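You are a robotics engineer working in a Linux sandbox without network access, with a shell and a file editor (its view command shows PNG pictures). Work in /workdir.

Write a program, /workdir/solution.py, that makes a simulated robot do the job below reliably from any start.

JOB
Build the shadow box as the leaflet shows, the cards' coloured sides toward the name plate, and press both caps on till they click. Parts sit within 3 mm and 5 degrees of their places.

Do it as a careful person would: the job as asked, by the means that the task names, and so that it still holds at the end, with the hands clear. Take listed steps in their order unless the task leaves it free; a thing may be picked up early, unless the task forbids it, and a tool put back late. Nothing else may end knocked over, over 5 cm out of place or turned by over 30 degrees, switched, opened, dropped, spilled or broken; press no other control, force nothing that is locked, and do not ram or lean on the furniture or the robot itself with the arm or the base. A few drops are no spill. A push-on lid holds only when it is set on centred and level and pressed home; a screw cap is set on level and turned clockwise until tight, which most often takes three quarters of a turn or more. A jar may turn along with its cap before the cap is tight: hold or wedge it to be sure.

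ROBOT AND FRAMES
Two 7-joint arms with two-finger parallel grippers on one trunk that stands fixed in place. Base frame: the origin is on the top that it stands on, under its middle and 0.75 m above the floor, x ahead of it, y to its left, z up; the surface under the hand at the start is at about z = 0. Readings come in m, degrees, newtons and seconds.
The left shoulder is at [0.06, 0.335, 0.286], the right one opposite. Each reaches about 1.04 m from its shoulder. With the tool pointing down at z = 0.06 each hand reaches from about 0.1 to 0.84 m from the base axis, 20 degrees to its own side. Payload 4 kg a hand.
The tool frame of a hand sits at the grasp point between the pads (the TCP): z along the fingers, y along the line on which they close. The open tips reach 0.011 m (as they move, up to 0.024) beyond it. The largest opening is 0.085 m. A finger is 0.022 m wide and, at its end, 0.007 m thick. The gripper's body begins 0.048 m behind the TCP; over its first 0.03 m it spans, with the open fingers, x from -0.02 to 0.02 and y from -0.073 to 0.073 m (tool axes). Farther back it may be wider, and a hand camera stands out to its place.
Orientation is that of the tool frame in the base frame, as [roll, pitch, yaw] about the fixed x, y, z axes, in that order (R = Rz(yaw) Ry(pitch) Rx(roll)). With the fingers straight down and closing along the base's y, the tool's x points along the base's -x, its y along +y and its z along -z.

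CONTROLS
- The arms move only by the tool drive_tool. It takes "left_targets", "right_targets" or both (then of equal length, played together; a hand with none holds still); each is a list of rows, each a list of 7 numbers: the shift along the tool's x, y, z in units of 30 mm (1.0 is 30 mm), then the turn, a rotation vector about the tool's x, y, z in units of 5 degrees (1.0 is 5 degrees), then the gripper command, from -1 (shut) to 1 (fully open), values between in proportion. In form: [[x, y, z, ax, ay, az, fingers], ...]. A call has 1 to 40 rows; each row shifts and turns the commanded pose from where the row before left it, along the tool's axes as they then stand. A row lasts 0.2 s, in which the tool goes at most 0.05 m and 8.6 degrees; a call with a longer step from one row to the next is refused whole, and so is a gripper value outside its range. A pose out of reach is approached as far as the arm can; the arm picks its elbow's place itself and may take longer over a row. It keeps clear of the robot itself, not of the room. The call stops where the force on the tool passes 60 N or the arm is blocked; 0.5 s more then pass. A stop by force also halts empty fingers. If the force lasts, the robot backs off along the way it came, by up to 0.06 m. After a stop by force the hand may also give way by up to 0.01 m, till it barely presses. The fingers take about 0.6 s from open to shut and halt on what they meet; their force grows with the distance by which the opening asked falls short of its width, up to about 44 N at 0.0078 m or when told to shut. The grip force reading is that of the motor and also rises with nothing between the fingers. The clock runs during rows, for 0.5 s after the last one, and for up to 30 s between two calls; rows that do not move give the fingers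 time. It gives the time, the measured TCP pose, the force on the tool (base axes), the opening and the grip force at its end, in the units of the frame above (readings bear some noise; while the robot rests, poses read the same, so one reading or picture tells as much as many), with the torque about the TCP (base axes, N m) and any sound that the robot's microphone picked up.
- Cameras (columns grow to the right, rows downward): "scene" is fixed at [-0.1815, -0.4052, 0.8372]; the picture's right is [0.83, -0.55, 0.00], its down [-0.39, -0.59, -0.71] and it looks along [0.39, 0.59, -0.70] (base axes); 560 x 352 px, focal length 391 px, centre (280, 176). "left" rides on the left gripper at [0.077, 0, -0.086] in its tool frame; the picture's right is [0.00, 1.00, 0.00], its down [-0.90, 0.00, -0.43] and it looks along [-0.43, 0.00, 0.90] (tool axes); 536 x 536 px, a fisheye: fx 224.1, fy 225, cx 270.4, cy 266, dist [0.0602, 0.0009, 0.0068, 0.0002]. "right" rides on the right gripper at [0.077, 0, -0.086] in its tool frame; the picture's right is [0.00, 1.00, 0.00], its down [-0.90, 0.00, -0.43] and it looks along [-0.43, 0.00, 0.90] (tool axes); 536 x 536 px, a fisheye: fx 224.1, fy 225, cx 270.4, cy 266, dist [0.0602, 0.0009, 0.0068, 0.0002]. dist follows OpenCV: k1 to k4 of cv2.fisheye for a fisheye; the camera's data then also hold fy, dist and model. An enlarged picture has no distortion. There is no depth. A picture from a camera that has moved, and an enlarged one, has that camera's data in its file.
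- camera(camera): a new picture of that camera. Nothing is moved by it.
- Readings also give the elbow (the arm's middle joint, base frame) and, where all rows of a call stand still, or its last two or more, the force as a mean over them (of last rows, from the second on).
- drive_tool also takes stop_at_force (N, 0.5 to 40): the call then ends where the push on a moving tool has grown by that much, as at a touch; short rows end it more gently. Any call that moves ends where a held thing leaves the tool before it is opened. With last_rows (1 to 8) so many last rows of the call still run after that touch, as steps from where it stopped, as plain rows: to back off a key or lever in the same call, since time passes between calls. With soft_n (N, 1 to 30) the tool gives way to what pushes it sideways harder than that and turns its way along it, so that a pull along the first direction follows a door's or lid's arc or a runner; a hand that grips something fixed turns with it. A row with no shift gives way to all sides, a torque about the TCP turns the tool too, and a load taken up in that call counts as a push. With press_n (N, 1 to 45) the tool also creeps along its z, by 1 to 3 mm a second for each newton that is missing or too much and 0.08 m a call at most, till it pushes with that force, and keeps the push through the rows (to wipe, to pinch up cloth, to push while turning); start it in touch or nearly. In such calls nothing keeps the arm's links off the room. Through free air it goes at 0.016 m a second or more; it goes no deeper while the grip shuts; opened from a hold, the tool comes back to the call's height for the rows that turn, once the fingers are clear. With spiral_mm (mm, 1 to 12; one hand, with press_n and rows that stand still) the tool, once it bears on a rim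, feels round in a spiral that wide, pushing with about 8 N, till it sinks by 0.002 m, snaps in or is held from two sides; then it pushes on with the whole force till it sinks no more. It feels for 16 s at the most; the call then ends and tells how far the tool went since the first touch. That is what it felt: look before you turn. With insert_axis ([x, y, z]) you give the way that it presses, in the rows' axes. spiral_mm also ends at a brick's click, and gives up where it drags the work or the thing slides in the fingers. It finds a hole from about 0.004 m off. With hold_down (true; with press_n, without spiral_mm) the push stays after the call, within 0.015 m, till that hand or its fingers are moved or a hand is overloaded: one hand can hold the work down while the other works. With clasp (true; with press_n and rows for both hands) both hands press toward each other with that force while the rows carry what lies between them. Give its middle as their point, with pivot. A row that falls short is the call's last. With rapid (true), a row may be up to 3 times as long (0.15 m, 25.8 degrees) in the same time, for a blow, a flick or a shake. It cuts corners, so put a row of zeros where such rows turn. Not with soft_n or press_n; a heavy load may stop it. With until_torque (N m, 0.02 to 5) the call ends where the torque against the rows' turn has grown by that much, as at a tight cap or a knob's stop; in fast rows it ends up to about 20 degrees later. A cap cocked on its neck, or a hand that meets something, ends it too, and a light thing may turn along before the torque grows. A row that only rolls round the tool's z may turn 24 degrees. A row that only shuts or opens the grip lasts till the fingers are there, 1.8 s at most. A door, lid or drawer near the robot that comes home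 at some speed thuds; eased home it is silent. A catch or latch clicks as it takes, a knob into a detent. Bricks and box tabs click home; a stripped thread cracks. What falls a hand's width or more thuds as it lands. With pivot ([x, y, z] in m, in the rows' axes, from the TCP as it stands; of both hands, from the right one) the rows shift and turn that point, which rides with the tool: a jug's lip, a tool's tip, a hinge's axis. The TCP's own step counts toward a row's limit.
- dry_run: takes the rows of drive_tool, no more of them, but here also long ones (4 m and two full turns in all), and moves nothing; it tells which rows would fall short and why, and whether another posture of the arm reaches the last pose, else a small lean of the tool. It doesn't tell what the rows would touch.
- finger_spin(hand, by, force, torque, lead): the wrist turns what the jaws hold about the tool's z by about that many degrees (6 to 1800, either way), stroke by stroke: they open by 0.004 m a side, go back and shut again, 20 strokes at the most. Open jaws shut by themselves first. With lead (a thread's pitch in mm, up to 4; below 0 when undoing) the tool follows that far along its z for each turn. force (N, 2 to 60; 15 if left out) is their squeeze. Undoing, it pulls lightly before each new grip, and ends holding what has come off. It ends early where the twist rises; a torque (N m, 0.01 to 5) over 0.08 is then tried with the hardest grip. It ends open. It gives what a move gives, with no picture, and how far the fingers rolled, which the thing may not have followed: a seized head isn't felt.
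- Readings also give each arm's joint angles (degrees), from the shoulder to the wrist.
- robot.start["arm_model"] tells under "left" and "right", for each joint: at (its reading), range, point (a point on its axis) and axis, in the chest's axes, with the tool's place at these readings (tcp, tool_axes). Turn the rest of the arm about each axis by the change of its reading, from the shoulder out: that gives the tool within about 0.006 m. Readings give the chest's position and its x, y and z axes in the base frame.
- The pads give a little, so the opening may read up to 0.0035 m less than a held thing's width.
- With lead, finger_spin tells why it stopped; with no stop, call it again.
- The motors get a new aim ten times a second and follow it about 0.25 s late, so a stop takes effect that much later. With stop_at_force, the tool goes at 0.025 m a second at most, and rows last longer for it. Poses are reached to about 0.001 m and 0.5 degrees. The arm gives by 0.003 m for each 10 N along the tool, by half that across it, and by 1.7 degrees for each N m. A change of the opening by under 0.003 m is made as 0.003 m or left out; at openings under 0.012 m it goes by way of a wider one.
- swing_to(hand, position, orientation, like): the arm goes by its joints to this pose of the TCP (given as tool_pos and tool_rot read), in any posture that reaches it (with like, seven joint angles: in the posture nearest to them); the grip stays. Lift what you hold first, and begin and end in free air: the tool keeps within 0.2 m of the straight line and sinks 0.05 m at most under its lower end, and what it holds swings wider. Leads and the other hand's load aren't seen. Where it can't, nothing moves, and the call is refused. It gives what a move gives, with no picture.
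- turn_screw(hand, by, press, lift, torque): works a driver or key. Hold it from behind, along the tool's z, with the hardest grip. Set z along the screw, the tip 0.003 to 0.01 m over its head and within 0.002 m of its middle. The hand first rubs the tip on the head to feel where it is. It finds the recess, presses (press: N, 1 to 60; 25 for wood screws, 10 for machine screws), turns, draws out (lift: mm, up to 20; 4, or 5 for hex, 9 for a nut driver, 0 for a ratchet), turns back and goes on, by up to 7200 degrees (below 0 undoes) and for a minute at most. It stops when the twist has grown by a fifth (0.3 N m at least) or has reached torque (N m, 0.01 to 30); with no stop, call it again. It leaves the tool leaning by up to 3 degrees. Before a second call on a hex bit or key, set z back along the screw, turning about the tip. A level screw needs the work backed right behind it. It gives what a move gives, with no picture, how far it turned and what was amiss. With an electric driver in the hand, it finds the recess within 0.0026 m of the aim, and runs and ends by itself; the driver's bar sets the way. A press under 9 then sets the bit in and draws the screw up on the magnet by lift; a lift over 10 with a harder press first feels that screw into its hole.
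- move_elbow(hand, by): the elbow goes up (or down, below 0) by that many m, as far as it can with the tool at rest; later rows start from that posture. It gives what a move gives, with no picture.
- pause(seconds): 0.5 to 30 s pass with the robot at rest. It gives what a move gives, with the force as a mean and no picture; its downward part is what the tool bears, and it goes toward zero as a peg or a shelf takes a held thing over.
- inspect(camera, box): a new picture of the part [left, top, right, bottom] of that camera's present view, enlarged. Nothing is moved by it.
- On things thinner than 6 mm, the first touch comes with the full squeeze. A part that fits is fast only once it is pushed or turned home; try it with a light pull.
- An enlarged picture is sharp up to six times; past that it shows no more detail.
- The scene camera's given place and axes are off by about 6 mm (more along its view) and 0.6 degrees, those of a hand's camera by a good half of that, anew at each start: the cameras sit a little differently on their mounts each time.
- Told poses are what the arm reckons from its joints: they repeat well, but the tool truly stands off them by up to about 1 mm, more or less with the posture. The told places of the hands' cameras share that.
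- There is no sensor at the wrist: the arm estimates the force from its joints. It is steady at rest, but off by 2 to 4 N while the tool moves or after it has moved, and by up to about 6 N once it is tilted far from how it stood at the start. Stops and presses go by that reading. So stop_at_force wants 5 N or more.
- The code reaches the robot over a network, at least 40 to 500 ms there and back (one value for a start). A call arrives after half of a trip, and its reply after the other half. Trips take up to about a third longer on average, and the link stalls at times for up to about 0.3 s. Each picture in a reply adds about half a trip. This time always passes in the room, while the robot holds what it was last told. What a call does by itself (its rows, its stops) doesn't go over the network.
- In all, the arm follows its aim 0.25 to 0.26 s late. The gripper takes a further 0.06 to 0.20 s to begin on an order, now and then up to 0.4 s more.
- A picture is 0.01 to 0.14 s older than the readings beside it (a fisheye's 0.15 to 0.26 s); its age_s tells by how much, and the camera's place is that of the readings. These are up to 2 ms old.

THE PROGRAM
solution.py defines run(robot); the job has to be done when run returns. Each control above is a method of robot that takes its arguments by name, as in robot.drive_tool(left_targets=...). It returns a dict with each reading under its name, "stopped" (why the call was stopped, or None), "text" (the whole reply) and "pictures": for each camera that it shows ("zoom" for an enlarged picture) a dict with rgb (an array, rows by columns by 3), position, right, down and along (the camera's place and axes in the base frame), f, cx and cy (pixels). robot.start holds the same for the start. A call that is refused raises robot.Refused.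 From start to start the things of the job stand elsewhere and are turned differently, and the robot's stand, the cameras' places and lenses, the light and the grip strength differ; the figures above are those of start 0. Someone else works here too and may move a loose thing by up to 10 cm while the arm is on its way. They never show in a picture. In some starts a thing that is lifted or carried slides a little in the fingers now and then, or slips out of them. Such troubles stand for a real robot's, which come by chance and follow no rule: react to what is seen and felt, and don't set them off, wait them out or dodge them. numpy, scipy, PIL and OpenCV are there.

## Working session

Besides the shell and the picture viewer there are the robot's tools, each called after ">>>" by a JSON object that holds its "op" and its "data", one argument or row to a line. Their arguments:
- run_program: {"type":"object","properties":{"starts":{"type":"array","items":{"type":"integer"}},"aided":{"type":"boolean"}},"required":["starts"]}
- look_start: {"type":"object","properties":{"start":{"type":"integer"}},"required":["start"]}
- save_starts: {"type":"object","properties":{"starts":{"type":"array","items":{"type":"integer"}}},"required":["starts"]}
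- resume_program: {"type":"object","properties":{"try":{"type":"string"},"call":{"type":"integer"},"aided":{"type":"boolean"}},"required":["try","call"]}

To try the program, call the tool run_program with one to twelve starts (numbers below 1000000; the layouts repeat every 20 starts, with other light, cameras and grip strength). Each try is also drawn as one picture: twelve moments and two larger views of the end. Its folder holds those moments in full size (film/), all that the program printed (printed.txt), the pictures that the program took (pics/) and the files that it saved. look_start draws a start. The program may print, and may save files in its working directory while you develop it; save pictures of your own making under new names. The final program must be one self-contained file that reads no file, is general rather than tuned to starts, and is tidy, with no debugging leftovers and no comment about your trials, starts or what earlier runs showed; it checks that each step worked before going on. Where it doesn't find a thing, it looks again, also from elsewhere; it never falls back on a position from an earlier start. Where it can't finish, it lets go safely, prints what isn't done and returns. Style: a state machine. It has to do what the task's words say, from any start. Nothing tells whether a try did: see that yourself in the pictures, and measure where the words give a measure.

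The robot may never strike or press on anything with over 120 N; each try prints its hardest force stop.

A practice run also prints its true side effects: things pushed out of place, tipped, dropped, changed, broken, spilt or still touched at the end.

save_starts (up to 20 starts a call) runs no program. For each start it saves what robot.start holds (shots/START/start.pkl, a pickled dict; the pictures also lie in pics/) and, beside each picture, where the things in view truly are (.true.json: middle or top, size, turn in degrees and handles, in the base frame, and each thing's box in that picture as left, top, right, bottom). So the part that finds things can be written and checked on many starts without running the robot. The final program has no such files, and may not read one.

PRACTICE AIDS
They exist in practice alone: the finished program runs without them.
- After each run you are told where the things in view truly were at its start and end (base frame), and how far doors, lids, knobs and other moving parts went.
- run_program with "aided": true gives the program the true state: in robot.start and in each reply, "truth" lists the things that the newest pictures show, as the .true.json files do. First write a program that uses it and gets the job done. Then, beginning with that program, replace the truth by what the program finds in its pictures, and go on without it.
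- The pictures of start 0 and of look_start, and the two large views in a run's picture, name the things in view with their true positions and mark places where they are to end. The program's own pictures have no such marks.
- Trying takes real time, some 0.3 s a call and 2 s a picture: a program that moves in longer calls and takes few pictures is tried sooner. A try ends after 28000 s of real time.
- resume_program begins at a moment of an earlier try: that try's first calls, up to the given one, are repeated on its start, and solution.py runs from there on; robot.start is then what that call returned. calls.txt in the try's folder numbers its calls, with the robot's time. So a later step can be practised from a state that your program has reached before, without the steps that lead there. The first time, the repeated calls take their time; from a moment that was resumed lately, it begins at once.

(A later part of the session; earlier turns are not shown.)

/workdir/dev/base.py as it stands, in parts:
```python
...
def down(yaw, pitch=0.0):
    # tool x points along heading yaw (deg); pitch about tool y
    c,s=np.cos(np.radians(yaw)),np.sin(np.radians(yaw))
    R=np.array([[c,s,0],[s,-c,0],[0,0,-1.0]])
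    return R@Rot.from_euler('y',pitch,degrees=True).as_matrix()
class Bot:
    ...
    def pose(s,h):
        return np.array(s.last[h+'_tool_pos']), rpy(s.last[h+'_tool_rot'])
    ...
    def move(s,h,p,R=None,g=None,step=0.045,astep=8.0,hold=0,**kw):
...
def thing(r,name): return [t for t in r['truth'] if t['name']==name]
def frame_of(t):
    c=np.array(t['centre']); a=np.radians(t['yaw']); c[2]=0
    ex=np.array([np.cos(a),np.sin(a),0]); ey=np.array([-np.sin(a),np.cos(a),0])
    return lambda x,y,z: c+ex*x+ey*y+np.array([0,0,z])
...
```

View /tmp/m.png

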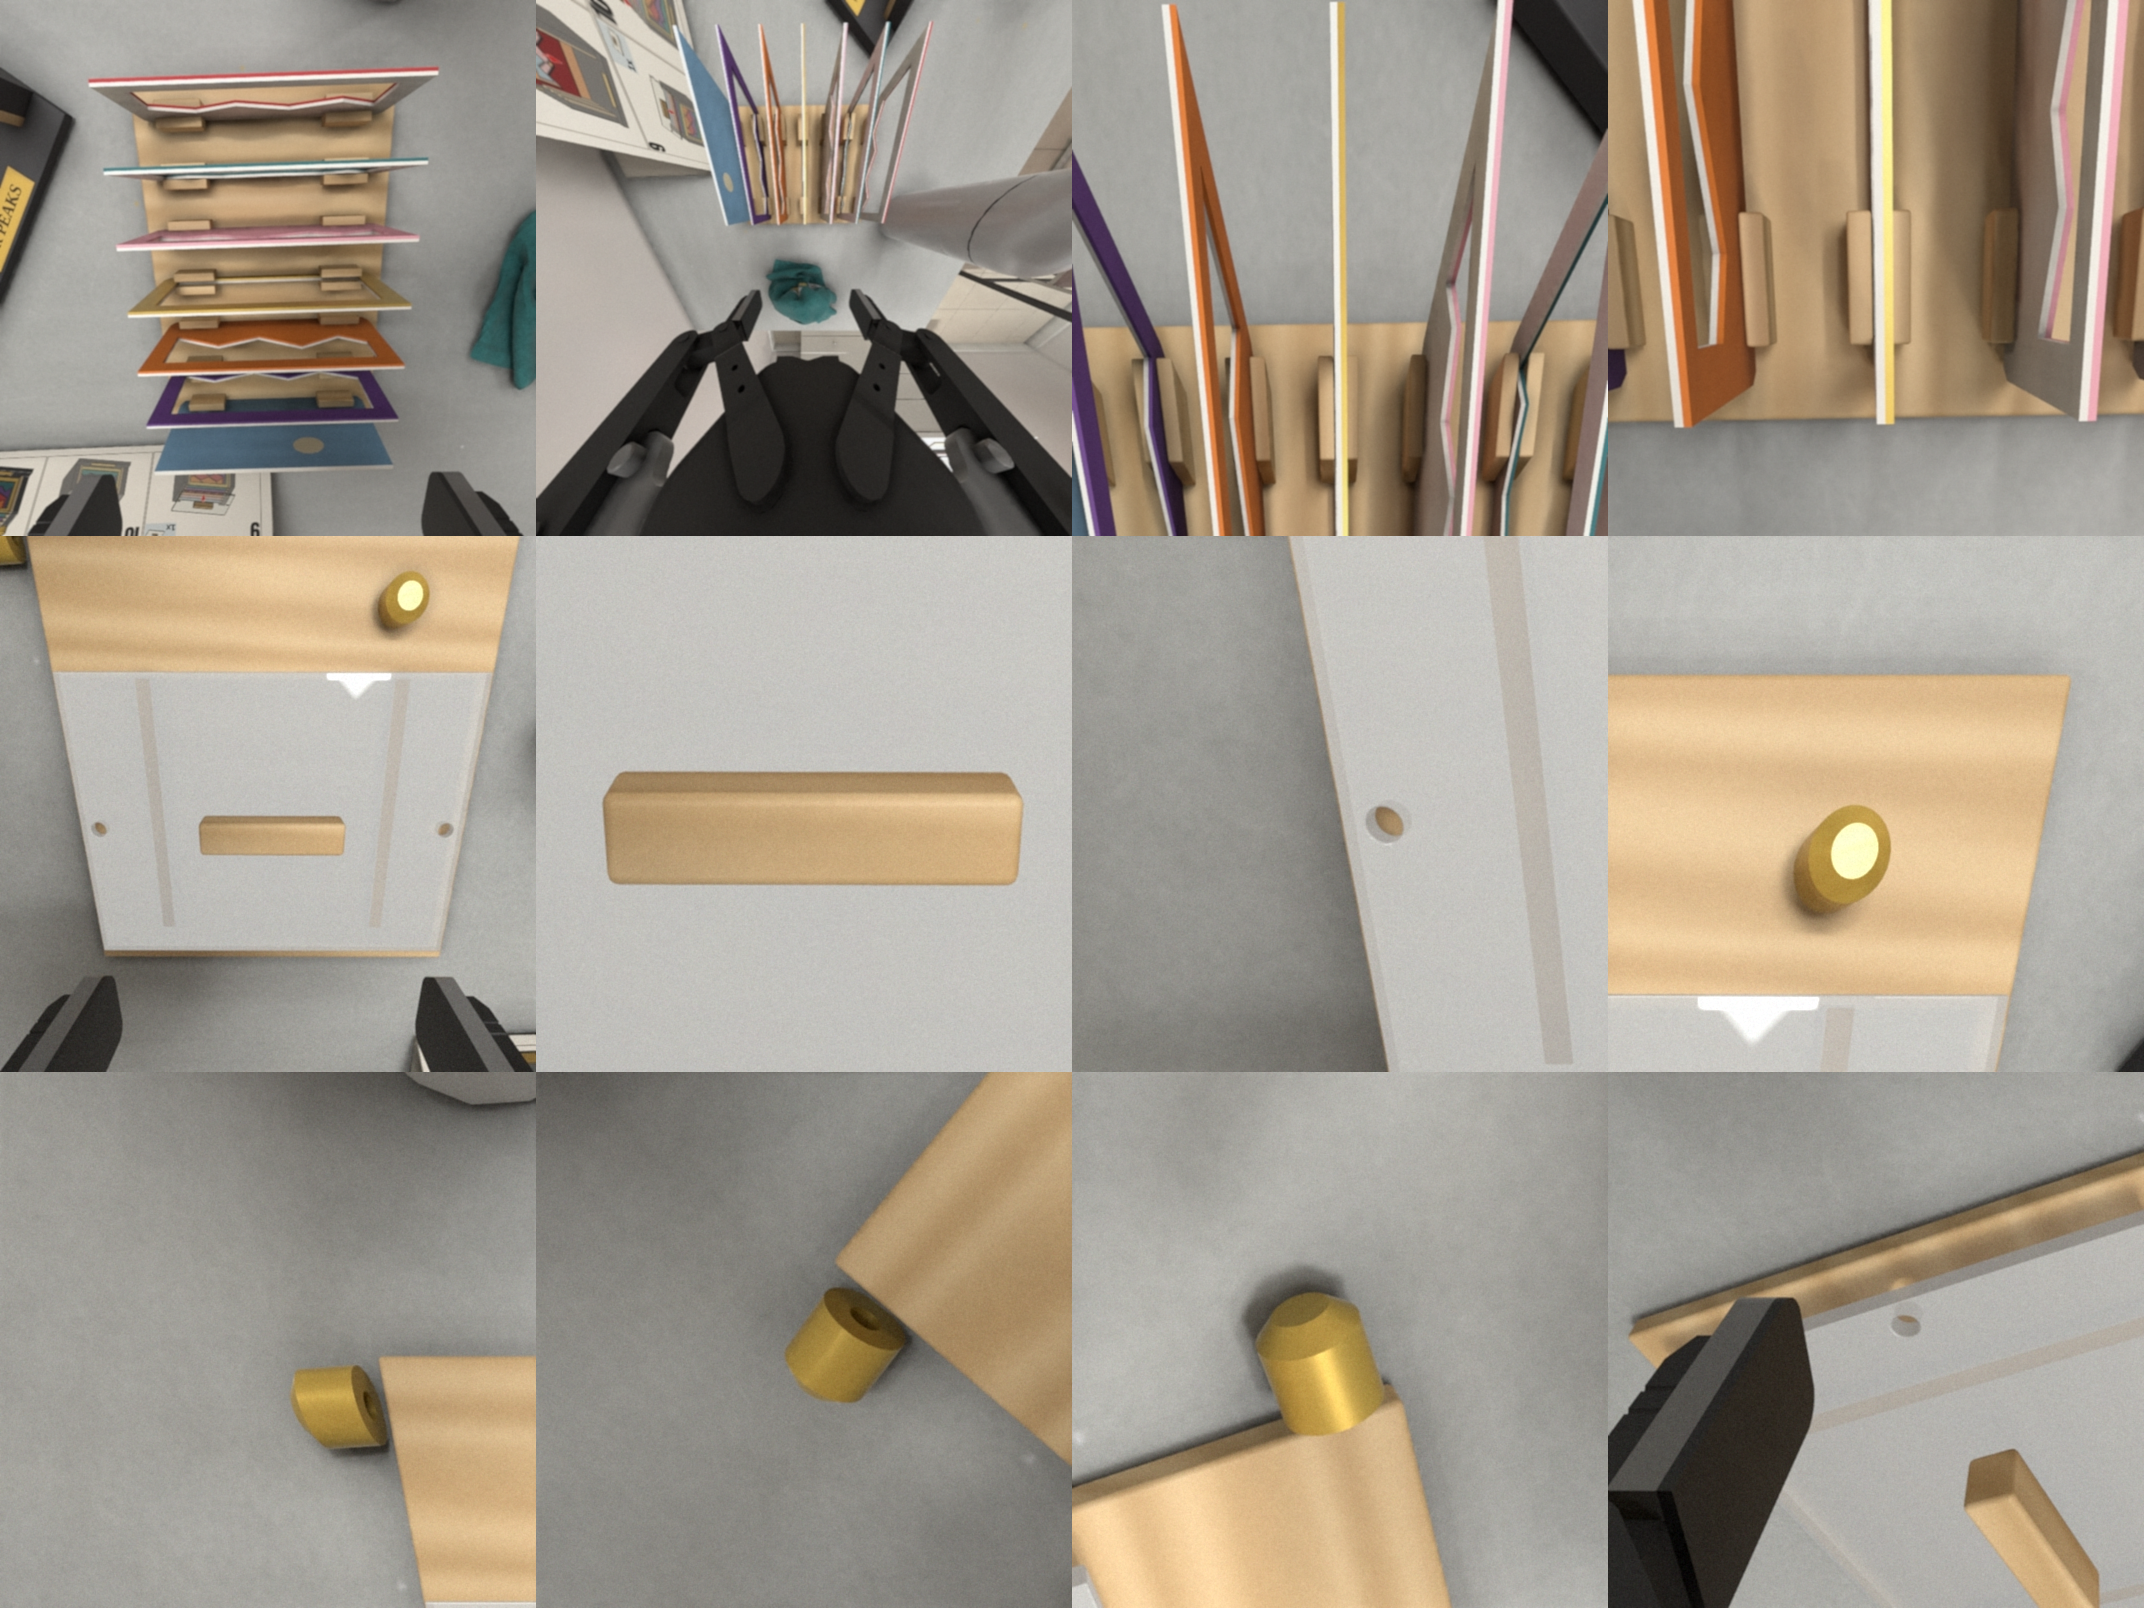

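```bash
cd /workdir; cat >> dev/base.py <<'E'
def long_rows(p0,R0,poses,g=1.0):
    rows=[]
    for p,R in poses:
        rv=Rot.from_matrix(R0.T@R).as_rotvec()
        rows.append([float(x) for x in list(R0.T@(np.array(p)-p0)/0.03)+list(np.degrees(rv)/5)+[g]])
        p0,R0=np.array(p),R
    return rows
E
cat dev/base.py > solution.py; cat >> solution.py <<'E'
def run(robot):
    b=Bot(robot)
    c=thing(robot.start,'red ridge card')[0]; W=frame_of(c)
    b.move('left',[0.35,0.62,0.35],down(180),hold=2)
    b.move('right',[0.3,0.0,0.3],down(180),g=-0.6,hold=2)
    first=True
    for h in ('right','left'):
        if h=='left':
            b.move('right',[0.35,-0.3,0.3],down(180),hold=2)
            b.move('left',[0.35,0.3,0.3],down(180),g=-0.6,hold=2)
        for flip in (0,180):
            for off,lean in ((0,0),(0.04,0),(0,15),(0.04,15),(0.04,30),(0.04,45),(-0.04,-30),(-0.04,-45)):
                R=down(c['yaw']+flip,(-lean if flip==0 else lean))
                p=W(off,0,0.11)
                t=time.time()
                r=robot.dry_run(**{h+'_targets':long_rows(*b.pose(h),[(p+[0,0,0.1],R),(p,R)],-0.6)})
                if first: print(r); first=False
                print(h,flip,off,lean,np.round(R[:,2],2),round(time.time()-t,1),r['text'].replace('\n',' | ')[:230])
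    h='left'
    for d in ([0,0,0],[0.0003,0,0],[0.0003,0,0],[0.0003,0,0],[-0.0003,0,0],[-0.0003,0,0],[0,0.0005,0],[0,-0.0005,0],[0,0,0],[0,0,0.002],[0,0,-0.002]):
        p,R=b.pose(h)
        b.last=robot.drive_tool(left_targets=[list(R.T@np.array(d)/0.03)+[0,0,0,-0.6]]+[[0,0,0,0,0,0,-0.6]]*3)
        print(d,b.last['left_tool_pos'],b.last['left_tool_rot'],b.last['left_finger_gap'])
E
```

```text
(no output)
```

>>> {"op": "run_program", "data": {
  "starts": [2],
  "aided": true
}}

```text
start 2: the program ran to its end; ended at 28 s after 47 calls; force stops 0; side effects: none; picture: runs/007_start2/film.png
truly, at the start (base frame, m): shadow box frame middle [0.217, 0.053, 0.071], turned -104.0 degrees; blue sky card middle [0.381, 0.331, 0.063], turned -80.0 degrees; pink ridge card middle [0.239, 0.306, 0.063], turned -80.0 degrees; orange ridge card middle [0.31, 0.318, 0.063], turned -80.0 degrees; red ridge card middle [0.168, 0.294, 0.063], turned -80.0 degrees; purple ridge card middle [0.346, 0.324, 0.063], turned -80.0 degrees; teal ridge card middle [0.204, 0.3, 0.063], turned -80.0 degrees; gold window card middle [0.275, 0.312, 0.063], turned -80.0 degrees; frosted roof middle [0.311, -0.267, 0.028], turned 69.0 degrees; gold pin cap middle [0.221, -0.117, 0.018], turned -156.0 degrees; gold pin cap middle [0.201, -0.159, 0.018], turned -165.0 degrees; shadow box leaflet middle [0.548, 0.082, 0.133], turned -90.0 degrees; teal t-shirt middle [0.275, 0.581, 0.032], its own corners (two of the hem, then the upper outer ends) [[0.354, 0.585, 0.001], [0.282, 0.577, 0.001], [0.226, 0.679, 0.001], [0.33, 0.504, 0.001]], the middle of its top edge [0.191, 0.604, 0.005], 20% lying open; card stand middle [0.275, 0.312, 0.015], turned -80.0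 degrees
truly, at the end (base frame, m): shadow box frame middle [0.217, 0.053, 0.071], turned -104.0 degrees; blue sky card middle [0.381, 0.331, 0.063], turned -80.0 degrees; pink ridge card middle [0.239, 0.306, 0.063], turned -80.0 degrees; orange ridge card middle [0.31, 0.318, 0.063], turned -80.0 degrees; red ridge card middle [0.168, 0.294, 0.063], turned -80.0 degrees; purple ridge card middle [0.346, 0.324, 0.063], turned -80.0 degrees; teal ridge card middle [0.204, 0.3, 0.063], turned -80.0 degrees; gold window card middle [0.275, 0.312, 0.063], turned -80.0 degrees; frosted roof middle [0.311, -0.267, 0.028], turned 69.0 degrees; gold pin cap middle [0.221, -0.117, 0.018], turned -156.0 degrees; gold pin cap middle [0.201, -0.159, 0.018], turned -165.0 degrees; card stand middle [0.275, 0.312, 0.015], turned -80.0 degrees; roof board middle [0.27, -0.223, 0.008], turned -107.0 degrees; shadow box leaflet middle [0.548, 0.082, 0.133], turned -90.0 degrees; teal t-shirt middle [0.275, 0.581, 0.032], its own corners (two of the hem, then the upper outer ends) [[0.354, 0.585, 0.001], [0.282, 0.577, 0.001], [0.226, 0.679, 0.001], [0.33, 0.504, 0.001]], the middle of its top edge [0.191, 0.604, 0.005], 20% lying open
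st pose from here; it does with the tool turned by [-12.0, 6.0, -8.0] degrees abou
left 180 0 0 [ 0.  0. -1.] 0.5 left hand would fall short: row 1, 2 (row 1: the arm would meet the robot's body; short by 0.027 m and 10.0 degrees; no clear posture reaches the last pose from here; it does with the tool turned by [-5.0, 30.0, 0.0] degrees about
left 180 0.04 0 [ 0.  0. -1.] 0.5 left hand would fall short: row 2 (row 2: joint 4 at its end (1 is at the shoulder); short by 0.08 m and 0.0 degrees; no clear posture reaches the last pose from here; it does with the tool turned by [-3.0, 15.0, 0.0] degrees abou
left 180 0 15 [-0.04  0.25 -0.97] 1.1 left hand would fall short: row 1, 2 (row 1: the arm would meet the robot's body; short by 0.013 m and 5.0 degrees; no clear posture reaches the last pose from here; it does with the tool turned by [-3.0, 14.0, 4.0] degrees about 
left 180 0.04 15 [-0.04  0.25 -0.97] 0.5 left hand would fall short: row 2 (row 2: joint 4 at its end (1 is at the shoulder); short by 0.031 m and 0.0 degrees; another posture of the arm reaches the last pose)
left 180 0.04 30 [-0.09  0.49 -0.87] 0.3 every row is in reach
left 180 0.04 45 [-0.12  0.7  -0.71] 0.6 every row is in reach
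left 180 -0.04 -30 [ 0.09 -0.49 -0.87] 0.6 left hand would fall short: row 1, 2 (row 1: the arm would meet the robot's body; short by 0.054 m and 22.0 degrees; no clear posture reaches the last pose from here; it does with the tool turned by [-4.0, 26.0, -15.0] degrees abo
left 180 -0.04 -45 [ 0.12 -0.7  -0.71] 0.7 left hand would fall short: row 1, 2 (row 1: the arm would meet the robot's body; short by 0.058 m and 24.0 degrees; no clear posture reaches the last pose from here; it does with the tool turned by [-2.0, 10.0, -11.0] degrees abo
[0, 0, 0] [0.3502, 0.3, 0.3005] [-179.9, -0.3, 180.0] 0.0164
[0.0003, 0, 0] [0.3502, 0.3, 0.3005] [-179.9, -0.3, 180.0] 0.0164
[0.0003, 0, 0] [0.3502, 0.3, 0.3005] [-179.9, -0.3, 180.0] 0.0164
[0.0003, 0, 0] [0.3511, 0.3002, 0.3003] [180.0, -0.3, 180.0] 0.0164
[-0.0003, 0, 0] [0.3511, 0.3002, 0.3003] [-179.9, -0.3, 180.0] 0.0164
[-0.0003, 0, 0] [0.3511, 0.3002, 0.3003] [-179.9, -0.3, 180.0] 0.0164
[0, 0.0005, 0] [0.3503, 0.3005, 0.3003] [-179.9, -0.3, 180.0] 0.0164
[0, -0.0005, 0] [0.3503, 0.3005, 0.3003] [-179.9, -0.3, 180.0] 0.0164
[0, 0, 0] [0.3503, 0.3005, 0.3003] [-179.9, -0.3, 180.0] 0.0164
[0, 0, 0.002] [0.3506, 0.3001, 0.3028] [-179.9, -0.3, 180.0] 0.0164
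[0, 0, -0.002] [0.3507, 0.3, 0.3006] [180.0, -0.3, 180.0] 0.0164
```

```bash
cd /workdir; head -36 runs/007_start2/printed.txt | sed 's/hand would fall short//; s/(1 is at the shoulder)//; s/no clear posture reaches the last pose from here/NOPOST/' | cut -c1-210
```

```text
move left [0.35 0.62 0.35] err [ 0.3  0.2 -0.4] 0.14 None [-13.6, 15.3, 42.6, 84.2, -10.4, 84.4, -123.6] [-0.9, -1.2, -0.2] 0.085 []
move right [0.3 0.  0.3] err [ 0.  -0.7  0. ] 0.3 None [52.0, 14.3, -2.3, 91.2, 0.7, 74.3, 125.4] [0.0, 0.6, -0.3] 0.0168 []
{'stopped': None, 'text': 'right : row 1, 2 (row 1: the arm would meet the other arm; short by 0.015 m and 5.0 degrees; NOPOST; it does with the tool turned by [-3.0, 15.0, 0.0] degrees about the base axes)', '
right 0 0 0 [ 0.  0. -1.] 0.6 right : row 1, 2 (row 1: the arm would meet the other arm; short by 0.015 m and 5.0 degrees; NOPOST; it does with the tool turned by [-3.0, 15.0, 0.0] degrees about th
right 0 0.04 0 [ 0.  0. -1.] 0.2 every row is in reach
right 0 0 15 [-0.04  0.25 -0.97] 0.2 every row is in reach
right 0 0.04 15 [-0.04  0.25 -0.97] 0.2 every row is in reach
right 0 0.04 30 [-0.09  0.49 -0.87] 0.2 every row is in reach
right 0 0.04 45 [-0.12  0.7  -0.71] 0.2 every row is in reach
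right 0 -0.04 -30 [ 0.09 -0.49 -0.87] 0.6 right : row 1, 2 (row 1: joint 6 at its end ; short by 0.127 m and 35.0 degrees; NOPOST)
right 0 -0.04 -45 [ 0.12 -0.7  -0.71] 0.5 right : row 1, 2 (row 1: joint 6 at its end ; short by 0.178 m and 52.0 degrees; NOPOST)
right 180 0 0 [ 0.  0. -1.] 0.6 right : row 1, 2 (row 1: the arm would meet the other arm; short by 0.022 m and 5.0 degrees; NOPOST; it does with the tool turned by [-3.0, 15.0, 0.0] degrees about th
right 180 0.04 0 [ 0.  0. -1.] 0.2 every row is in reach
right 180 0 15 [-0.04  0.25 -0.97] 0.2 every row is in reach
right 180 0.04 15 [-0.04  0.25 -0.97] 0.2 every row is in reach
right 180 0.04 30 [-0.09  0.49 -0.87] 0.2 every row is in reach
right 180 0.04 45 [-0.12  0.7  -0.71] 0.2 every row is in reach
right 180 -0.04 -30 [ 0.09 -0.49 -0.87] 0.6 right : row 1, 2 (row 1: the arm would meet the other arm; short by 0.158 m and 36.0 degrees; NOPOST)
right 180 -0.04 -45 [ 0.12 -0.7  -0.71] 0.6 right : row 1, 2 (row 1: the arm would meet the other arm; short by 0.188 m and 45.0 degrees; NOPOST)
move right [ 0.35 -0.3   0.3 ] err [ 0.8  0.7 -0.4] 0.14 None [22.0, -1.3, 15.9, 109.3, 0.4, 72.1, 173.7] [0.9, -1.1, 0.9] 0.0168 []
move left [0.35 0.3  0.3 ] err [ 0.2 -0.3  0.5] 0.3 None [77.7, 37.8, 117.8, 110.2, -32.6, 90.0, -133.8] [-2.5, -0.2, -2.8] 0.0164 []
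left 0 0 0 [ 0.  0. -1.] 0.6 left : row 1, 2 (row 1: the arm would meet the robot's body; short by 0.068 m and 33.0 degrees; NOPOST; it does with the tool turned by [-25.0, 17.0, 0.0] degrees abou
left 0 0.04 0 [ 0.  0. -1.] 0.5 left : row 1, 2 (row 1: the arm would meet the robot's body; short by 0.067 m and 33.0 degrees; NOPOST; it does with the tool turned by [-3.0, 15.0, 0.0] degrees about
left 0 0 15 [-0.04  0.25 -0.97] 0.5 left : row 1, 2 (row 1: the arm would meet the robot's body; short by 0.071 m and 36.0 degrees; NOPOST; it does with the tool turned by [-3.0, 14.0, 4.0] degrees about
left 0 0.04 15 [-0.04  0.25 -0.97] 0.5 left : row 1, 2 (row 1: the arm would meet the robot's body; short by 0.053 m and 26.0 degrees; another posture of the arm reaches the last pose)
left 0 0.04 30 [-0.09  0.49 -0.87] 0.4 left : row 1, 2 (row 1: the arm would meet the robot's body; short by 0.054 m and 27.0 degrees; another posture of the arm reaches the last pose)
left 0 0.04 45 [-0.12  0.7  -0.71] 0.5 left : row 1, 2 (row 1: the arm would meet the robot's body; short by 0.054 m and 29.0 degrees; another posture of the arm reaches the last pose)
left 0 -0.04 -30 [ 0.09 -0.49 -0.87] 0.6 left : row 1, 2 (row 1: the arm would meet the robot's body; short by 0.071 m and 35.0 degrees; NOPOST; it does with the tool turned by [-24.0, 14.0, -11.0] degrees ab
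left 0 -0.04 -45 [ 0.12 -0.7  -0.71] 0.7 left : row 1, 2 (row 1: the arm would meet the robot's body; short by 0.054 m and 27.0 degrees; NOPOST; it does with the tool turned by [-12.0, 6.0, -8.0] degrees abou
left 180 0 0 [ 0.  0. -1.] 0.5 left : row 1, 2 (row 1: the arm would meet the robot's body; short by 0.027 m and 10.0 degrees; NOPOST; it does with the tool turned by [-5.0, 30.0, 0.0] degrees about
left 180 0.04 0 [ 0.  0. -1.] 0.5 left : row 2 (row 2: joint 4 at its end ; short by 0.08 m and 0.0 degrees; NOPOST; it does with the tool turned by [-3.0, 15.0, 0.0] degrees abou
left 180 0 15 [-0.04  0.25 -0.97] 1.1 left : row 1, 2 (row 1: the arm would meet the robot's body; short by 0.013 m and 5.0 degrees; NOPOST; it does with the tool turned by [-3.0, 14.0, 4.0] degrees about 
left 180 0.04 15 [-0.04  0.25 -0.97] 0.5 left : row 2 (row 2: joint 4 at its end ; short by 0.031 m and 0.0 degrees; another posture of the arm reaches the last pose)
left 180 0.04 30 [-0.09  0.49 -0.87] 0.3 every row is in reach
left 180 0.04 45 [-0.12  0.7  -0.71] 0.6 every row is in reach
left 180 -0.04 -30 [ 0.09 -0.49 -0.87] 0.6 left : row 1, 2 (row 1: the arm would meet the robot's body; short by 0.054 m and 22.0 degrees; NOPOST; it does with the tool turned by [-4.0, 26.0, -15.0] degrees abo
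```

```bash
cd /workdir; cat > dev/io.py <<'E'
E
rm dev/io.py; cat > dev/util.py <<'E'
import json,glob,numpy as np,cv2
from PIL import Image
def load(path):
    if not path.endswith('.png'): path+='.png'
    d=json.load(open(path[:-4]+'.json'))
    d={k:(np.array(v) if isinstance(v,list) else v) for k,v in d.items()}
    d['rgb']=np.array(Image.open(path).convert('RGB'))
    return d
def save(path,im): Image.fromarray(np.clip(im,0,255).astype(np.uint8)).save(path)
E
cat > dev/geo1.py <<'E'
import sys; sys.path.insert(0,'dev')
from util import *; from base import *
fs=sorted(glob.glob('runs/004_start0/pics/*zoom.png'))
P=[load(f) for f in fs]
def ray(c,u,v):
    d=c['right']*(u-c['cx'])/c['f']+c['down']*(v-c['cy'])/c['f']+c['along']; return d/np.linalg.norm(d)
def hit(c,u,v,z):
    d=ray(c,u,v); return c['position']+d*(z-c['position'][2])/d[2]
c=P[0]
for z in (0.120,0.124,0.128):
    q=[hit(c,u,v,z) for u,v in [(99,227),(421.5,225),(382,452),(145,454)]]
    print(z,[round(1000*np.linalg.norm(q[i]-q[(i+1)%4]),1) for i in range(4)],np.mean(q,0))
for z in (0.008,0.010,0.012):
    q=[hit(c,u,v,z) for u,v in [(184,274),(340,273),(327,442),(199,443)]]
    print(z,[round(1000*np.linalg.norm(q[i]-q[(i+1)%4]),1) for i in range(4)],np.mean(q,0))
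E
python3 dev/geo1.py
```

```text
0.12 [np.float64(193.7), np.float64(141.9), np.float64(193.3), np.float64(142.9)] [0.20958717 0.12561462 0.12      ]
0.124 [np.float64(190.2), np.float64(139.3), np.float64(189.8), np.float64(140.3)] [0.20956933 0.12568304 0.124     ]
0.128 [np.float64(186.7), np.float64(136.7), np.float64(186.3), np.float64(137.7)] [0.20955149 0.12575146 0.128     ]
0.008 [np.float64(149.3), np.float64(165.9), np.float64(154.7), np.float64(166.5)] [0.22086715 0.12227529 0.008     ]
0.01 [np.float64(148.4), np.float64(164.9), np.float64(153.7), np.float64(165.5)] [0.22079354 0.12231804 0.01      ]
0.012 [np.float64(147.5), np.float64(163.9), np.float64(152.8), np.float64(164.5)] [0.22071993 0.1223608  0.012     ]
```

```bash
cd /workdir; mkdir -p src; cat > src/10_geometry.py <<'E'
import cv2
import numpy as np
from scipy import ndimage
from scipy.optimize import least_squares, linear_sum_assignment
from scipy.spatial.transform import Rotation

MM = 0.001
DEG = np.pi / 180
X, Y, Z = np.eye(3)


# ------------------------------------------------------------------ geometry

def pose(rotation=None, position=(0, 0, 0)):
    T = np.eye(4)
    if rotation is not None:
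        T[:3, :3] = rotation
    T[:3, 3] = position
    return T


def shift(x=0.0, y=0.0, z=0.0):
    return pose(None, (x, y, z))


def turn(axis, angle):
    return pose(cv2.Rodrigues(np.asarray(axis, float) * angle)[0])


def twist(v):
    """The pose made of a shift v[:3] and a rotation vector v[3:]."""
    return pose(cv2.Rodrigues(np.asarray(v[3:], float))[0], v[:3])


def untwist(T):
    return np.r_[T[:3, 3], Rotation.from_matrix(T[:3, :3]).as_rotvec()]


def inv(T):
    return pose(T[:3, :3].T, -T[:3, :3].T @ T[:3, 3])


def apply(T, points):
    return np.asarray(points, float) @ T[:3, :3].T + T[:3, 3]


def flat(x, y, z, yaw):
    return shift(x, y, z) @ turn(Z, yaw)


def yaw_of(T):
    return np.arctan2(T[1, 0], T[0, 0])


def tilt_of(T):
    return np.arccos(np.clip(T[2, 2], -1, 1))


def levelled(T, z):
    return flat(T[0, 3], T[1, 3], z, yaw_of(T))


def raised(T, height):
    return shift(z=height) @ T


def at_height(T, z):
    return raised(T, z - T[2, 3])


def apart(A, B):
    """Distance and angle between two poses."""
    v = untwist(inv(A) @ B)
    return np.linalg.norm(v[:3]), np.linalg.norm(v[3:])


def wrap(angle):
    return (angle + np.pi) % (2 * np.pi) - np.pi


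def unit(v):
    return v / (np.linalg.norm(v, axis=-1, keepdims=True) + 1e-12)


def box_corners(low, high):
    return np.array([[x, y, z] for x in (low[0], high[0]) for y in (low[1], high[1]) for z in (low[2], high[2])])


FINGERS_DOWN = turn(X, np.pi)
E
cat > src/20_view.py <<'E'


# ------------------------------------------------------------------ pictures

class View:
    """A picture and the camera that took it; `mount` corrects the camera's told pose."""

    def __init__(self, picture, mount=np.eye(4)):
        self.rgb = np.asarray(picture["rgb"], np.float32)
        axes = np.column_stack([picture["right"], picture["down"], picture["along"]])
        self.told = pose(Rotation.from_matrix(axes).as_matrix(), picture["position"])
        self.pose = self.told @ mount
        self.focal = np.array([picture["f"], picture.get("fy", picture["f"])])
        self.centre = np.array([picture["cx"], picture["cy"]]) - 0.5
        self.dist = picture.get("dist")
        self.size = np.array(self.rgb.shape[1::-1])

    @property
    def eye(self):
        return self.pose[:3, 3]

    def pixels(self, local):
        """Pixels of points given in the camera's axes."""
        if self.dist is None:
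            return self.centre + self.focal * local[..., :2] / np.maximum(local[..., 2:], 1e-4)
        radius = np.linalg.norm(local[..., :2], axis=-1, keepdims=True) + 1e-12
        angle = np.arctan2(radius, local[..., 2:])
        bent = angle * (1 + sum(k * angle ** (2 * i + 2) for i, k in enumerate(self.dist)))
        return self.centre + self.focal * local[..., :2] * bent / radius

    def directions(self, pixels):
        """Rays through pixels, in the camera's axes."""
        plane = (np.asarray(pixels, float) - self.centre) / self.focal
        if self.dist is None:
            return unit(np.concatenate([plane, np.ones_like(plane[..., :1])], -1))
        bent = np.linalg.norm(plane, axis=-1, keepdims=True) + 1e-12
        angle = bent
        for _ in range(12):
            angle = (angle + bent / (1 + sum(k * angle ** (2 * i + 2) for i, k in enumerate(self.dist)))) / 2
        return np.concatenate([plane / bent * np.sin(angle), np.cos(angle)], -1)

    def project(self, points):
        return self.pixels(apply(inv(self.pose), points))

    def on_level(self, pixels, z):
        """Where the rays through pixels meet the height z."""
        rays = self.directions(pixels) @ self.pose[:3, :3].T
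        return self.eye + rays * (z - self.eye[2]) / np.minimum(rays[..., 2:], -1e-3)

    def inside(self, pixels, margin=1):
        return np.all((pixels >= margin) & (pixels <= self.size - 1 - margin), axis=-1)

    def sample(self, pixels, image=None):
        image = self.rgb if image is None else image
        where = [pixels[..., 1], pixels[..., 0]]
        if image.ndim == 2:
            return ndimage.map_coordinates(image, where, order=1, mode="nearest")
        return np.stack([self.sample(pixels, image[..., c]) for c in range(image.shape[2])], -1)

    def colours(self, points):
        return self.sample(self.project(points))
E
cat > src/50_arm.py <<'E'


# ------------------------------------------------------------------ the arms

class Kinematics:
    """The arm as a ball joint, an elbow and a ball joint: good enough to choose postures and grips."""

    SWIVELS = np.radians(np.arange(-75, 76, 15))

    def __init__(self, model, chest):
        back, points, axes = np.eye(4), [], []
        for angle, point, axis in zip(np.radians(model["at"]), model["point"], model["axis"]):
            point, axis = apply(back, point), back[:3, :3] @ axis
            points.append(point)
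            axes.append(axis)
            back = shift(*point) @ turn(unit(axis), -angle) @ shift(*-point) @ back
        tool = back @ pose(np.transpose(model["tool_axes"]), model["tcp"])
        self.signs = np.array([np.sign(axis[1 if i % 2 else 2]) for i, axis in enumerate(axes)])
        self.upright = tool[:3, :3]
        self.shoulder = chest + [points[0][0], points[0][1], points[1][2]]
        self.upper, self.fore, self.hand = np.diff([points[1][2], points[3][2], points[5][2], tool[2, 3]])
        self.limits = np.radians(model["range"])

    def wrist(self, T):
        return T[:3, 3] - self.hand * T[:3, 2]

    def postures(self, T):
        """Joint angles and elbow places that reach T with the elbow up, one for each swivel."""
        line = self.wrist(T) - self.shoulder
        span = np.linalg.norm(line)
        if not abs(self.upper - self.fore) < span < self.upper + self.fore:
            return np.zeros((0, 7)), np.zeros((0, 3))
        line = line / span
        along = (self.upper ** 2 - self.fore ** 2 + span ** 2) / (2 * span)
        up = unit(Z - line * line[2])
        out = np.outer(np.cos(self.SWIVELS), up) + np.outer(np.sin(self.SWIVELS), np.cross(line, up))
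        upper = along * line + np.sqrt(self.upper ** 2 - along ** 2) * out
        fore = unit(line * span - upper)
        hinge = unit(np.cross(upper, fore))
        shoulder = np.stack([np.cross(hinge, unit(upper)), hinge, unit(upper)], -1)
        forearm = np.stack([np.cross(hinge, fore), hinge, fore], -1)
        bend = np.arccos(np.sum(unit(upper) * fore, -1))
        first = self.euler(shoulder, lambda a: np.abs(a[:, 2]))
        last = self.euler(forearm.transpose(0, 2, 1) @ T[:3, :3] @ self.upright.T, lambda a: np.abs(a[:, 0]))
        return np.column_stack([first, bend, last]) * self.signs, self.shoulder + upper

    @staticmethod
    def euler(R, strain):
        """Of the two z-y-z angle sets of each rotation, the one of less strain."""
        a = np.column_stack([np.arctan2(R[:, 1, 2], R[:, 0, 2]), np.arccos(np.clip(R[:, 2, 2], -1, 1)),
                             np.arctan2(R[:, 2, 1], -R[:, 2, 0])])
        b = wrap(a * [1, -1, 1] + [np.pi, 0, np.pi])
        return np.where((strain(a) <= strain(b))[:, None], a, b)
E
cat > dev/build.sh <<'E'
#!/bin/bash
# build.sh [extra files...]: concatenates the sources into solution.py
cd /workdir; cat src/[0-9]*.py "$@" > solution.py
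E
chmod +x dev/build.sh; dev/build.sh; python3 - <<'E'
import pickle,numpy as np
from solution import *
d=pickle.load(open('shots/0/start.pkl','rb'))
for h in ('left','right'):
    k=Kinematics(d['arm_model'][h],np.array(d['chest position']))
    print(k.signs,k.upright.round(3),k.shoulder,k.upper,k.fore,k.hand)
    T=pose(Rotation.from_euler('xyz',d[h+'_tool_rot'],degrees=True).as_matrix(),d[h+'_tool_pos'])
    q,e=k.postures(T); print(np.degrees(q).round(0)[3:9],d[h+'_joint angles'])
    v=View(d['pictures'][h]); print((inv(T)@v.told).round(4))
for s in range(1,6):
    d=pickle.load(open(f'shots/{s}/start.pkl','rb'));h='left'
    T=pose(Rotation.from_euler('xyz',d[h+'_tool_rot'],degrees=True).as_matrix(),d[h+'_tool_pos'])
    v=View(d['pictures'][h]); print(untwist(inv(T)@v.told).round(4),v.focal,v.centre,v.dist)
E
```

```text
[-1.  1.  1.  1.  1.  1.  1.] [[-1.  0.  0.]
 [-0. -1. -0.]
 [ 0. -0.  1.]] [0.0601 0.3299 0.2857] 0.4208117425090401 0.3143615517236005 0.3094999989856235
[[ -58.   30.  -54.   78.   24.   84. -174.]
 [ -46.   25.  -30.   78.   12.   80. -164.]
 [ -27.   23.   -0.   78.    0.   79. -153.]
 [  -8.   25.   30.   78.  -12.   80. -143.]
 [   5.   30.   54.   78.  -24.   84. -132.]
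 [  12.   38.   72.   78.  -35.   89. -123.]] [-0.3, 25.9, 42.2, 78.9, -17.2, 81.6, -137.9]
[[-5.000e-04 -9.023e-01 -4.312e-01  7.690e-02]
 [ 1.000e+00 -7.000e-04  3.000e-04 -5.000e-04]
 [-6.000e-04 -4.312e-01  9.023e-01 -8.650e-02]
 [ 0.000e+00  0.000e+00  0.000e+00  1.000e+00]]
[ 1.  1. -1.  1. -1.  1. -1.] [[-1. -0.  0.]
 [ 0. -1.  0.]
 [ 0.  0.  1.]] [ 0.0601 -0.3301  0.2857] 0.42074183116792974 0.3143614939242536 0.30950038810994795
[[ 80.  33.  52.  82. -26.  77. 153.]
 [ 67.  28.  28.  82. -13.  74. 142.]
 [ 49.  26.  -0.  82.  -0.  72. 131.]
 [ 31.  28. -28.  82.  13.  74. 119.]
 [ 19.  33. -52.  82.  26.  77. 108.]
 [ 12.  41. -70.  82.  38.  83.  99.]] [49.1, 25.9, 0.0, 82.0, 0.0, 72.2, 130.8]
[[ 3.000e-04 -9.019e-01 -4.320e-01  7.630e-02]
 [ 1.000e+00  1.000e-04  5.000e-04 -4.000e-04]
 [-5.000e-04 -4.320e-01  9.019e-01 -8.680e-02]
 [ 0.000e+00  0.000e+00  0.000e+00  1.000e+00]]
[ 7.7000e-02  6.0000e-04 -8.6000e-02 -3.4860e-01 -3.5000e-01  1.5422e+00] [224.1 225. ] [269.9 265.5] [0.0602 0.0009 0.0068 0.0002]
[ 7.6300e-02  4.0000e-04 -8.6500e-02 -3.4810e-01 -3.4890e-01  1.5441e+00] [224.1 225. ] [269.9 265.5] [0.0602 0.0009 0.0068 0.0002]
[ 7.7100e-02 -3.0000e-04 -8.6300e-02 -3.4900e-01 -3.5050e-01  1.5445e+00] [224.1 225. ] [269.9 265.5] [0.0602 0.0009 0.0068 0.0002]
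[ 7.7200e-02  3.0000e-04 -8.6600e-02 -3.5010e-01 -3.5000e-01  1.5421e+00] [224.1 225. ] [269.9 265.5] [0.0602 0.0009 0.0068 0.0002]
[ 7.6800e-02 -5.0000e-04 -8.6600e-02 -3.4930e-01 -3.4820e-01  1.5423e+00] [224.1 225. ] [269.9 265.5] [0.0602 0.0009 0.0068 0.0002]
```

```bash
cd /workdir; cat > src/30_edges.py <<'E'


# ------------------------------------------------------------------ fitting outlines to pictures

DARKER = np.array([-1.0, -1.0, -1.0]) / 3
LIGHTER = -DARKER
LESS_WARM = np.array([-0.7, -0.3, 1.0])
ANY_STEP = np.zeros(3)


def edge(start, end, outward, step, spacing=3 * MM, trim=1 * MM):
    """Points on a straight edge, as rows of place, tangent, outward direction and the colour step outward."""
    start, end = np.array(start, float), np.array(end, float)
    length = np.linalg.norm(end - start)
    count = max(2, int((length - 2 * trim) / spacing) + 1)
    places = start + np.outer(np.linspace(trim, length - trim, count), unit(end - start))
    return np.hstack([places, np.tile(np.r_[unit(end - start), outward, step], (count, 1))])


def ring(centre, radius, step, count=20):
    """Points on a level circle, in the form that `edge` gives."""
    angle = np.arange(count) * 2 * np.pi / count
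    outward = np.column_stack([np.cos(angle), np.sin(angle), 0 * angle])
    return np.hstack([centre + radius * outward, np.cross(Z, outward), outward, np.tile(step, (count, 1))])


def find_edges(view, T, edges, reach, least=2.5):
    """Searches across each edge point, up to `reach` metres. Gives the pixels found, the normals and a mask."""
    places = apply(T, edges[:, :3])
    pixels = view.project(places)
    tangent = unit(view.project(places + 0.2 * MM * edges[:, 3:6] @ T[:3, :3].T) - pixels)
    normal = tangent[:, ::-1] * [1, -1]
    outward = view.project(places + 0.2 * MM * edges[:, 6:9] @ T[:3, :3].T) - pixels
    normal *= np.where(np.sum(normal * outward, -1) < 0, -1, 1)[:, None]
    span = np.clip(reach * view.focal[0] / np.linalg.norm(places - view.eye, axis=1), 1.5, 40)
    steps = np.arange(-np.ceil(span.max()) - 4, np.ceil(span.max()) + 4.1, 0.5)
    line = pixels[:, None] + steps[:, None] * normal[:, None]
    profile = np.mean([view.sample(line + side * tangent[:, None]) for side in (-1.5, 0, 1.5)], 0)
    slope = 2 * ndimage.gaussian_filter1d(profile, 1.8, axis=1, order=1)
    signed = np.any(edges[:, 9:] != 0, axis=1)[:, None]
    strength = np.where(signed, np.einsum("nsc,nc->ns", slope, edges[:, 9:]), np.sqrt(np.mean(slope ** 2, -1)))
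    left, middle, right = strength[:, :-2], strength[:, 1:-1], strength[:, 2:]
    offset = steps[1:-1] / span[:, None]
    merit = np.where((middle >= left) & (middle > right) & (np.abs(offset) <= 1), middle * (1 - 0.5 * offset ** 2), 0)
    rows, best = np.arange(len(edges)), merit.argmax(1)
    a, b, c = left[rows, best], middle[rows, best], right[rows, best]
    across = steps[best + 1] + 0.25 * np.clip((a - c) / np.minimum(a - 2 * b + c, -1e-6), -1, 1)
    found = pixels + across[:, None] * normal
    return found, normal, (merit[rows, best] > least) & view.inside(found, 3)


def fit_outline(views, outline, start, slack, reaches, hidden=None, least=2.5):
    """Moves a thing from `start` till its outline lies on the pictures' edges.

    outline(eye) gives the edges seen from a place in the thing's axes. slack is the expected error of start along
    and about its own axes, 0 where it is known. hidden(view, points) marks points that can't be seen.
    Gives the pose and the share of its visible outline that was found where it belongs.
    """
    slack = np.array(slack, float)
    free = np.flatnonzero(slack)
    change, share = np.zeros(6), 0.0
    for reach in reaches:
        T, matches, expected = start @ twist(change), [], 0
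        for view in views:
            edges = outline(apply(inv(T), view.eye))
            places = apply(T, edges[:, :3])
            seen = view.inside(view.project(places), 4)
            if hidden is not None:
                seen &= ~hidden(view, places)
            if seen.any():
                found, normal, good = find_edges(view, T, edges[seen], reach, least)
                scale = np.linalg.norm(places[seen] - view.eye, axis=1) / view.focal[0]
                matches.append((view, edges[seen][good, :3], found[good], normal[good], scale[good]))
                expected += seen.sum()
        if sum(len(match[1]) for match in matches) < 8:
            return T, 0.0

        def misses(v):
            moved = start @ twist(v)
            return np.concatenate([np.sum((view.project(apply(moved, places)) - found) * normal, -1) * scale
                                   for view, places, found, normal, scale in matches])

        pixel = np.concatenate([match[4] for match in matches])
        tolerance = np.maximum(reach / 4, 0.4 * pixel)
        for _ in range(5):
            miss = misses(change)
            jacobian = np.column_stack([(misses(change + 1e-5 * np.eye(6)[i]) - miss) / 1e-5 for i in free])
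            weight = 1 / (1 + (miss / tolerance) ** 2) / (3 * tolerance) ** 2
            normal_matrix = jacobian.T @ (jacobian * weight[:, None]) + np.diag(slack[free] ** -2)
            change[free] -= np.linalg.solve(normal_matrix, jacobian.T @ (weight * miss) + change[free] / slack[free] ** 2)
        share = np.sum(np.abs(misses(change)) < 2 * tolerance) / expected
    return start @ twist(change), share
E
cat > src/55_hand.py <<'E'


class Hand:
    """One arm with its gripper and its camera."""

    FULL_OPENING = 0.085

    def __init__(self, robot, side, readings):
        self.robot, self.side, self.readings = robot, side, readings
        self.kinematics = Kinematics(robot.start["arm_model"][side], np.array(robot.start["chest position"]))
        self.lens = View(robot.start["pictures"][side])
        self.told_camera = inv(self.tool) @ self.lens.told
        self.mount = np.eye(4)
        self.aim = self.tool
        self.opening = self.FULL_OPENING

    def reading(self, name):
        return np.array(self.readings[f"{self.side}_{name}"])

    @property
    def tool(self):
        return pose(Rotation.from_euler("xyz", self.reading("tool_rot"), degrees=True).as_matrix(), self.reading("tool_pos"))

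    @property
    def gap(self):
        return float(self.reading("finger_gap"))

    @property
    def joints(self):
        return np.radians(self.reading("joint angles"))

    @property
    def camera(self):
        """The camera's pose in the tool's axes."""
        return self.told_camera @ self.mount

    def row(self, start, goal):
        v = untwist(inv(start) @ goal)
        return [float(n) for n in (*v[:3] / 0.03, *v[3:] / (5 * DEG), 2 * self.opening / self.FULL_OPENING - 1)]

    def drive(self, poses, **options):
        """Plays one row for each pose. Gives the reason of a stop, or None."""
        for first in range(0, len(poses), 40):
            part = poses[first:first + 40]
            rows = [self.row(a, b) for a, b in zip([self.aim] + part, part)]
            reply = self.robot.drive_tool(**{self.side + "_targets": rows}, **options)
            self.readings.update(reply)
            self.aim = part[-1]
            if reply["stopped"] or apart(self.aim, self.tool)[0] > 15 * MM:
                self.aim = self.tool
                return reply["stopped"] or "fell short"
        return None

    def line(self, start, goal, speed):
        distance, angle = apart(start, goal)
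        count = int(max(1, np.ceil(distance / (0.2 * speed)), np.ceil(angle / (8 * DEG))))
        v = untwist(inv(start) @ goal)
        return [start @ twist(v * (i + 1) / count) for i in range(count)]

    def move(self, *goals, speed=0.2, rest=1, **options):
        poses = []
        for start, goal in zip((self.aim,) + goals, goals):
            poses += self.line(start, goal, speed)
        return self.drive(poses + [goals[-1]] * rest, **options)

    def set_opening(self, opening):
        self.opening = opening
        self.drive([self.aim] * 4)

    def swing(self, goal, like):
        reply = self.robot.swing_to(hand=self.side, position=goal[:3, 3].tolist(), like=np.degrees(like).tolist(),
                                    orientation=Rotation.from_matrix(goal[:3, :3]).as_euler("xyz", degrees=True).tolist())
        self.readings.update(reply)
        self.aim = goal

    def look(self, points=None):
        """A new picture: the whole view, or an enlarged one that holds the points."""
        if points is None:
            return View(self.robot.camera(camera=self.side)["pictures"][self.side], self.mount)
        local = apply(inv(self.tool @ self.camera), points)
        plane = np.clip(local[:, :2] / np.maximum(local[:, 2:], 1e-3), -1.6, 1.6)
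        middle = (plane.min(0) + plane.max(0)) / 2
        half = max(np.ptp(plane, axis=0).max() / 2, 0.2)
        wanted = np.r_[middle - half, middle + half]
        window = wanted.copy()
        for _ in range(12):
            box = np.clip(self.lens.pixels(np.c_[window.reshape(2, 2), [1, 1]]).ravel(), 0, self.lens.size[0])
            border = [(u, v) for u in np.linspace(box[0], box[2], 5) for v in np.linspace(box[1], box[3], 5)]
            rays = self.lens.directions(border)
            shown = rays[:, :2] / np.maximum(rays[:, 2:], 0.2)
            window += 0.4 * (wanted - np.r_[shown.min(0), shown.max(0)])
        reply = self.robot.inspect(camera=self.side, box=[int(round(n)) for n in box])
        return View(reply["pictures"]["zoom"], self.mount)
E
cat > dev/exp1.py <<'E'

def thing(r,name): return [t for t in r['truth'] if t['name']==name]
def natural(h,T):
    q,e=h.kinematics.postures(T); return q[len(q)//2]
def run(robot):
    rd=dict(robot.start); L,R=Hand(robot,'left',rd),Hand(robot,'right',rd)
    f=thing(robot.start,'shadow box frame')[0]
    F=flat(f['centre'][0],f['centre'][1],0,f['yaw']*DEG)@shift(y=0.011)
    pts=apply(F,box_corners((-0.105,-0.1,0.0),(0.105,0.08,0.135)))
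    def swing(h,T):
        h.swing(T,natural(h,T)); print(h.side,'swing',np.round(untwist(inv(T)@h.tool)*[1e3,1e3,1e3,57,57,57],2),rd[h.side+'_joint angles'],rd['stopped'],rd['clock'])
    for h,o,park in ((L,R,(0.35,-0.45)),(R,L,(0.35,0.5))):
        swing(o,flat(*park,0.36,np.pi)@FINGERS_DOWN)
        for yaw,tilt,back in ((0,0,0.32),(70,0,0.32),(-70,0,0.32),(0,0,0.24),(0,25,0.33),(90,-25,0.33),(-90,25,0.33),(0,-15,0.33)):
            T=flat(F[0,3],F[1,3],0.12,yaw*DEG)@turn(Y,tilt*DEG)@shift(z=back-0.12)@FINGERS_DOWN
            try: swing(h,T)
            except robot.Refused as e: print(e); continue
            h.move(T,rest=1); print('   ',np.round(untwist(inv(T)@h.tool)*[1e3,1e3,1e3,57,57,57],2))
            v=h.look(pts); print('   cam',np.round(untwist(inv(h.tool@h.told_camera)@v.told)*[1e3,1e3,1e3,57,57,57],2),v.focal)
    h=R; rng=np.random.default_rng(0)
    T0=flat(F[0,3],F[1,3],0.24,0.3)@FINGERS_DOWN
    for mode in (0,1,0,1,0,1,2,2,2):
        T=shift(*rng.normal(0,0.003,3))@T0
        ps=h.line(h.aim,T,0.1)
        if mode:
            for a in ((2,-1.5,1.1,-0.8,0.55,-0.35,0.2) if mode==1 else (2,2,-1.4,-1.4,0.9,0.9,-0.6,-0.6,0.3,0.3)): ps.append(shift(a*MM,a*MM,a*MM)@T@turn(Z,a*0.4*DEG))
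        h.drive(ps+[T]*2); print(mode,np.round(untwist(inv(T)@h.tool)*[1e3,1e3,1e3,57,57,57],2))
E
dev/build.sh dev/exp1.py
```

```text
(no output)
```

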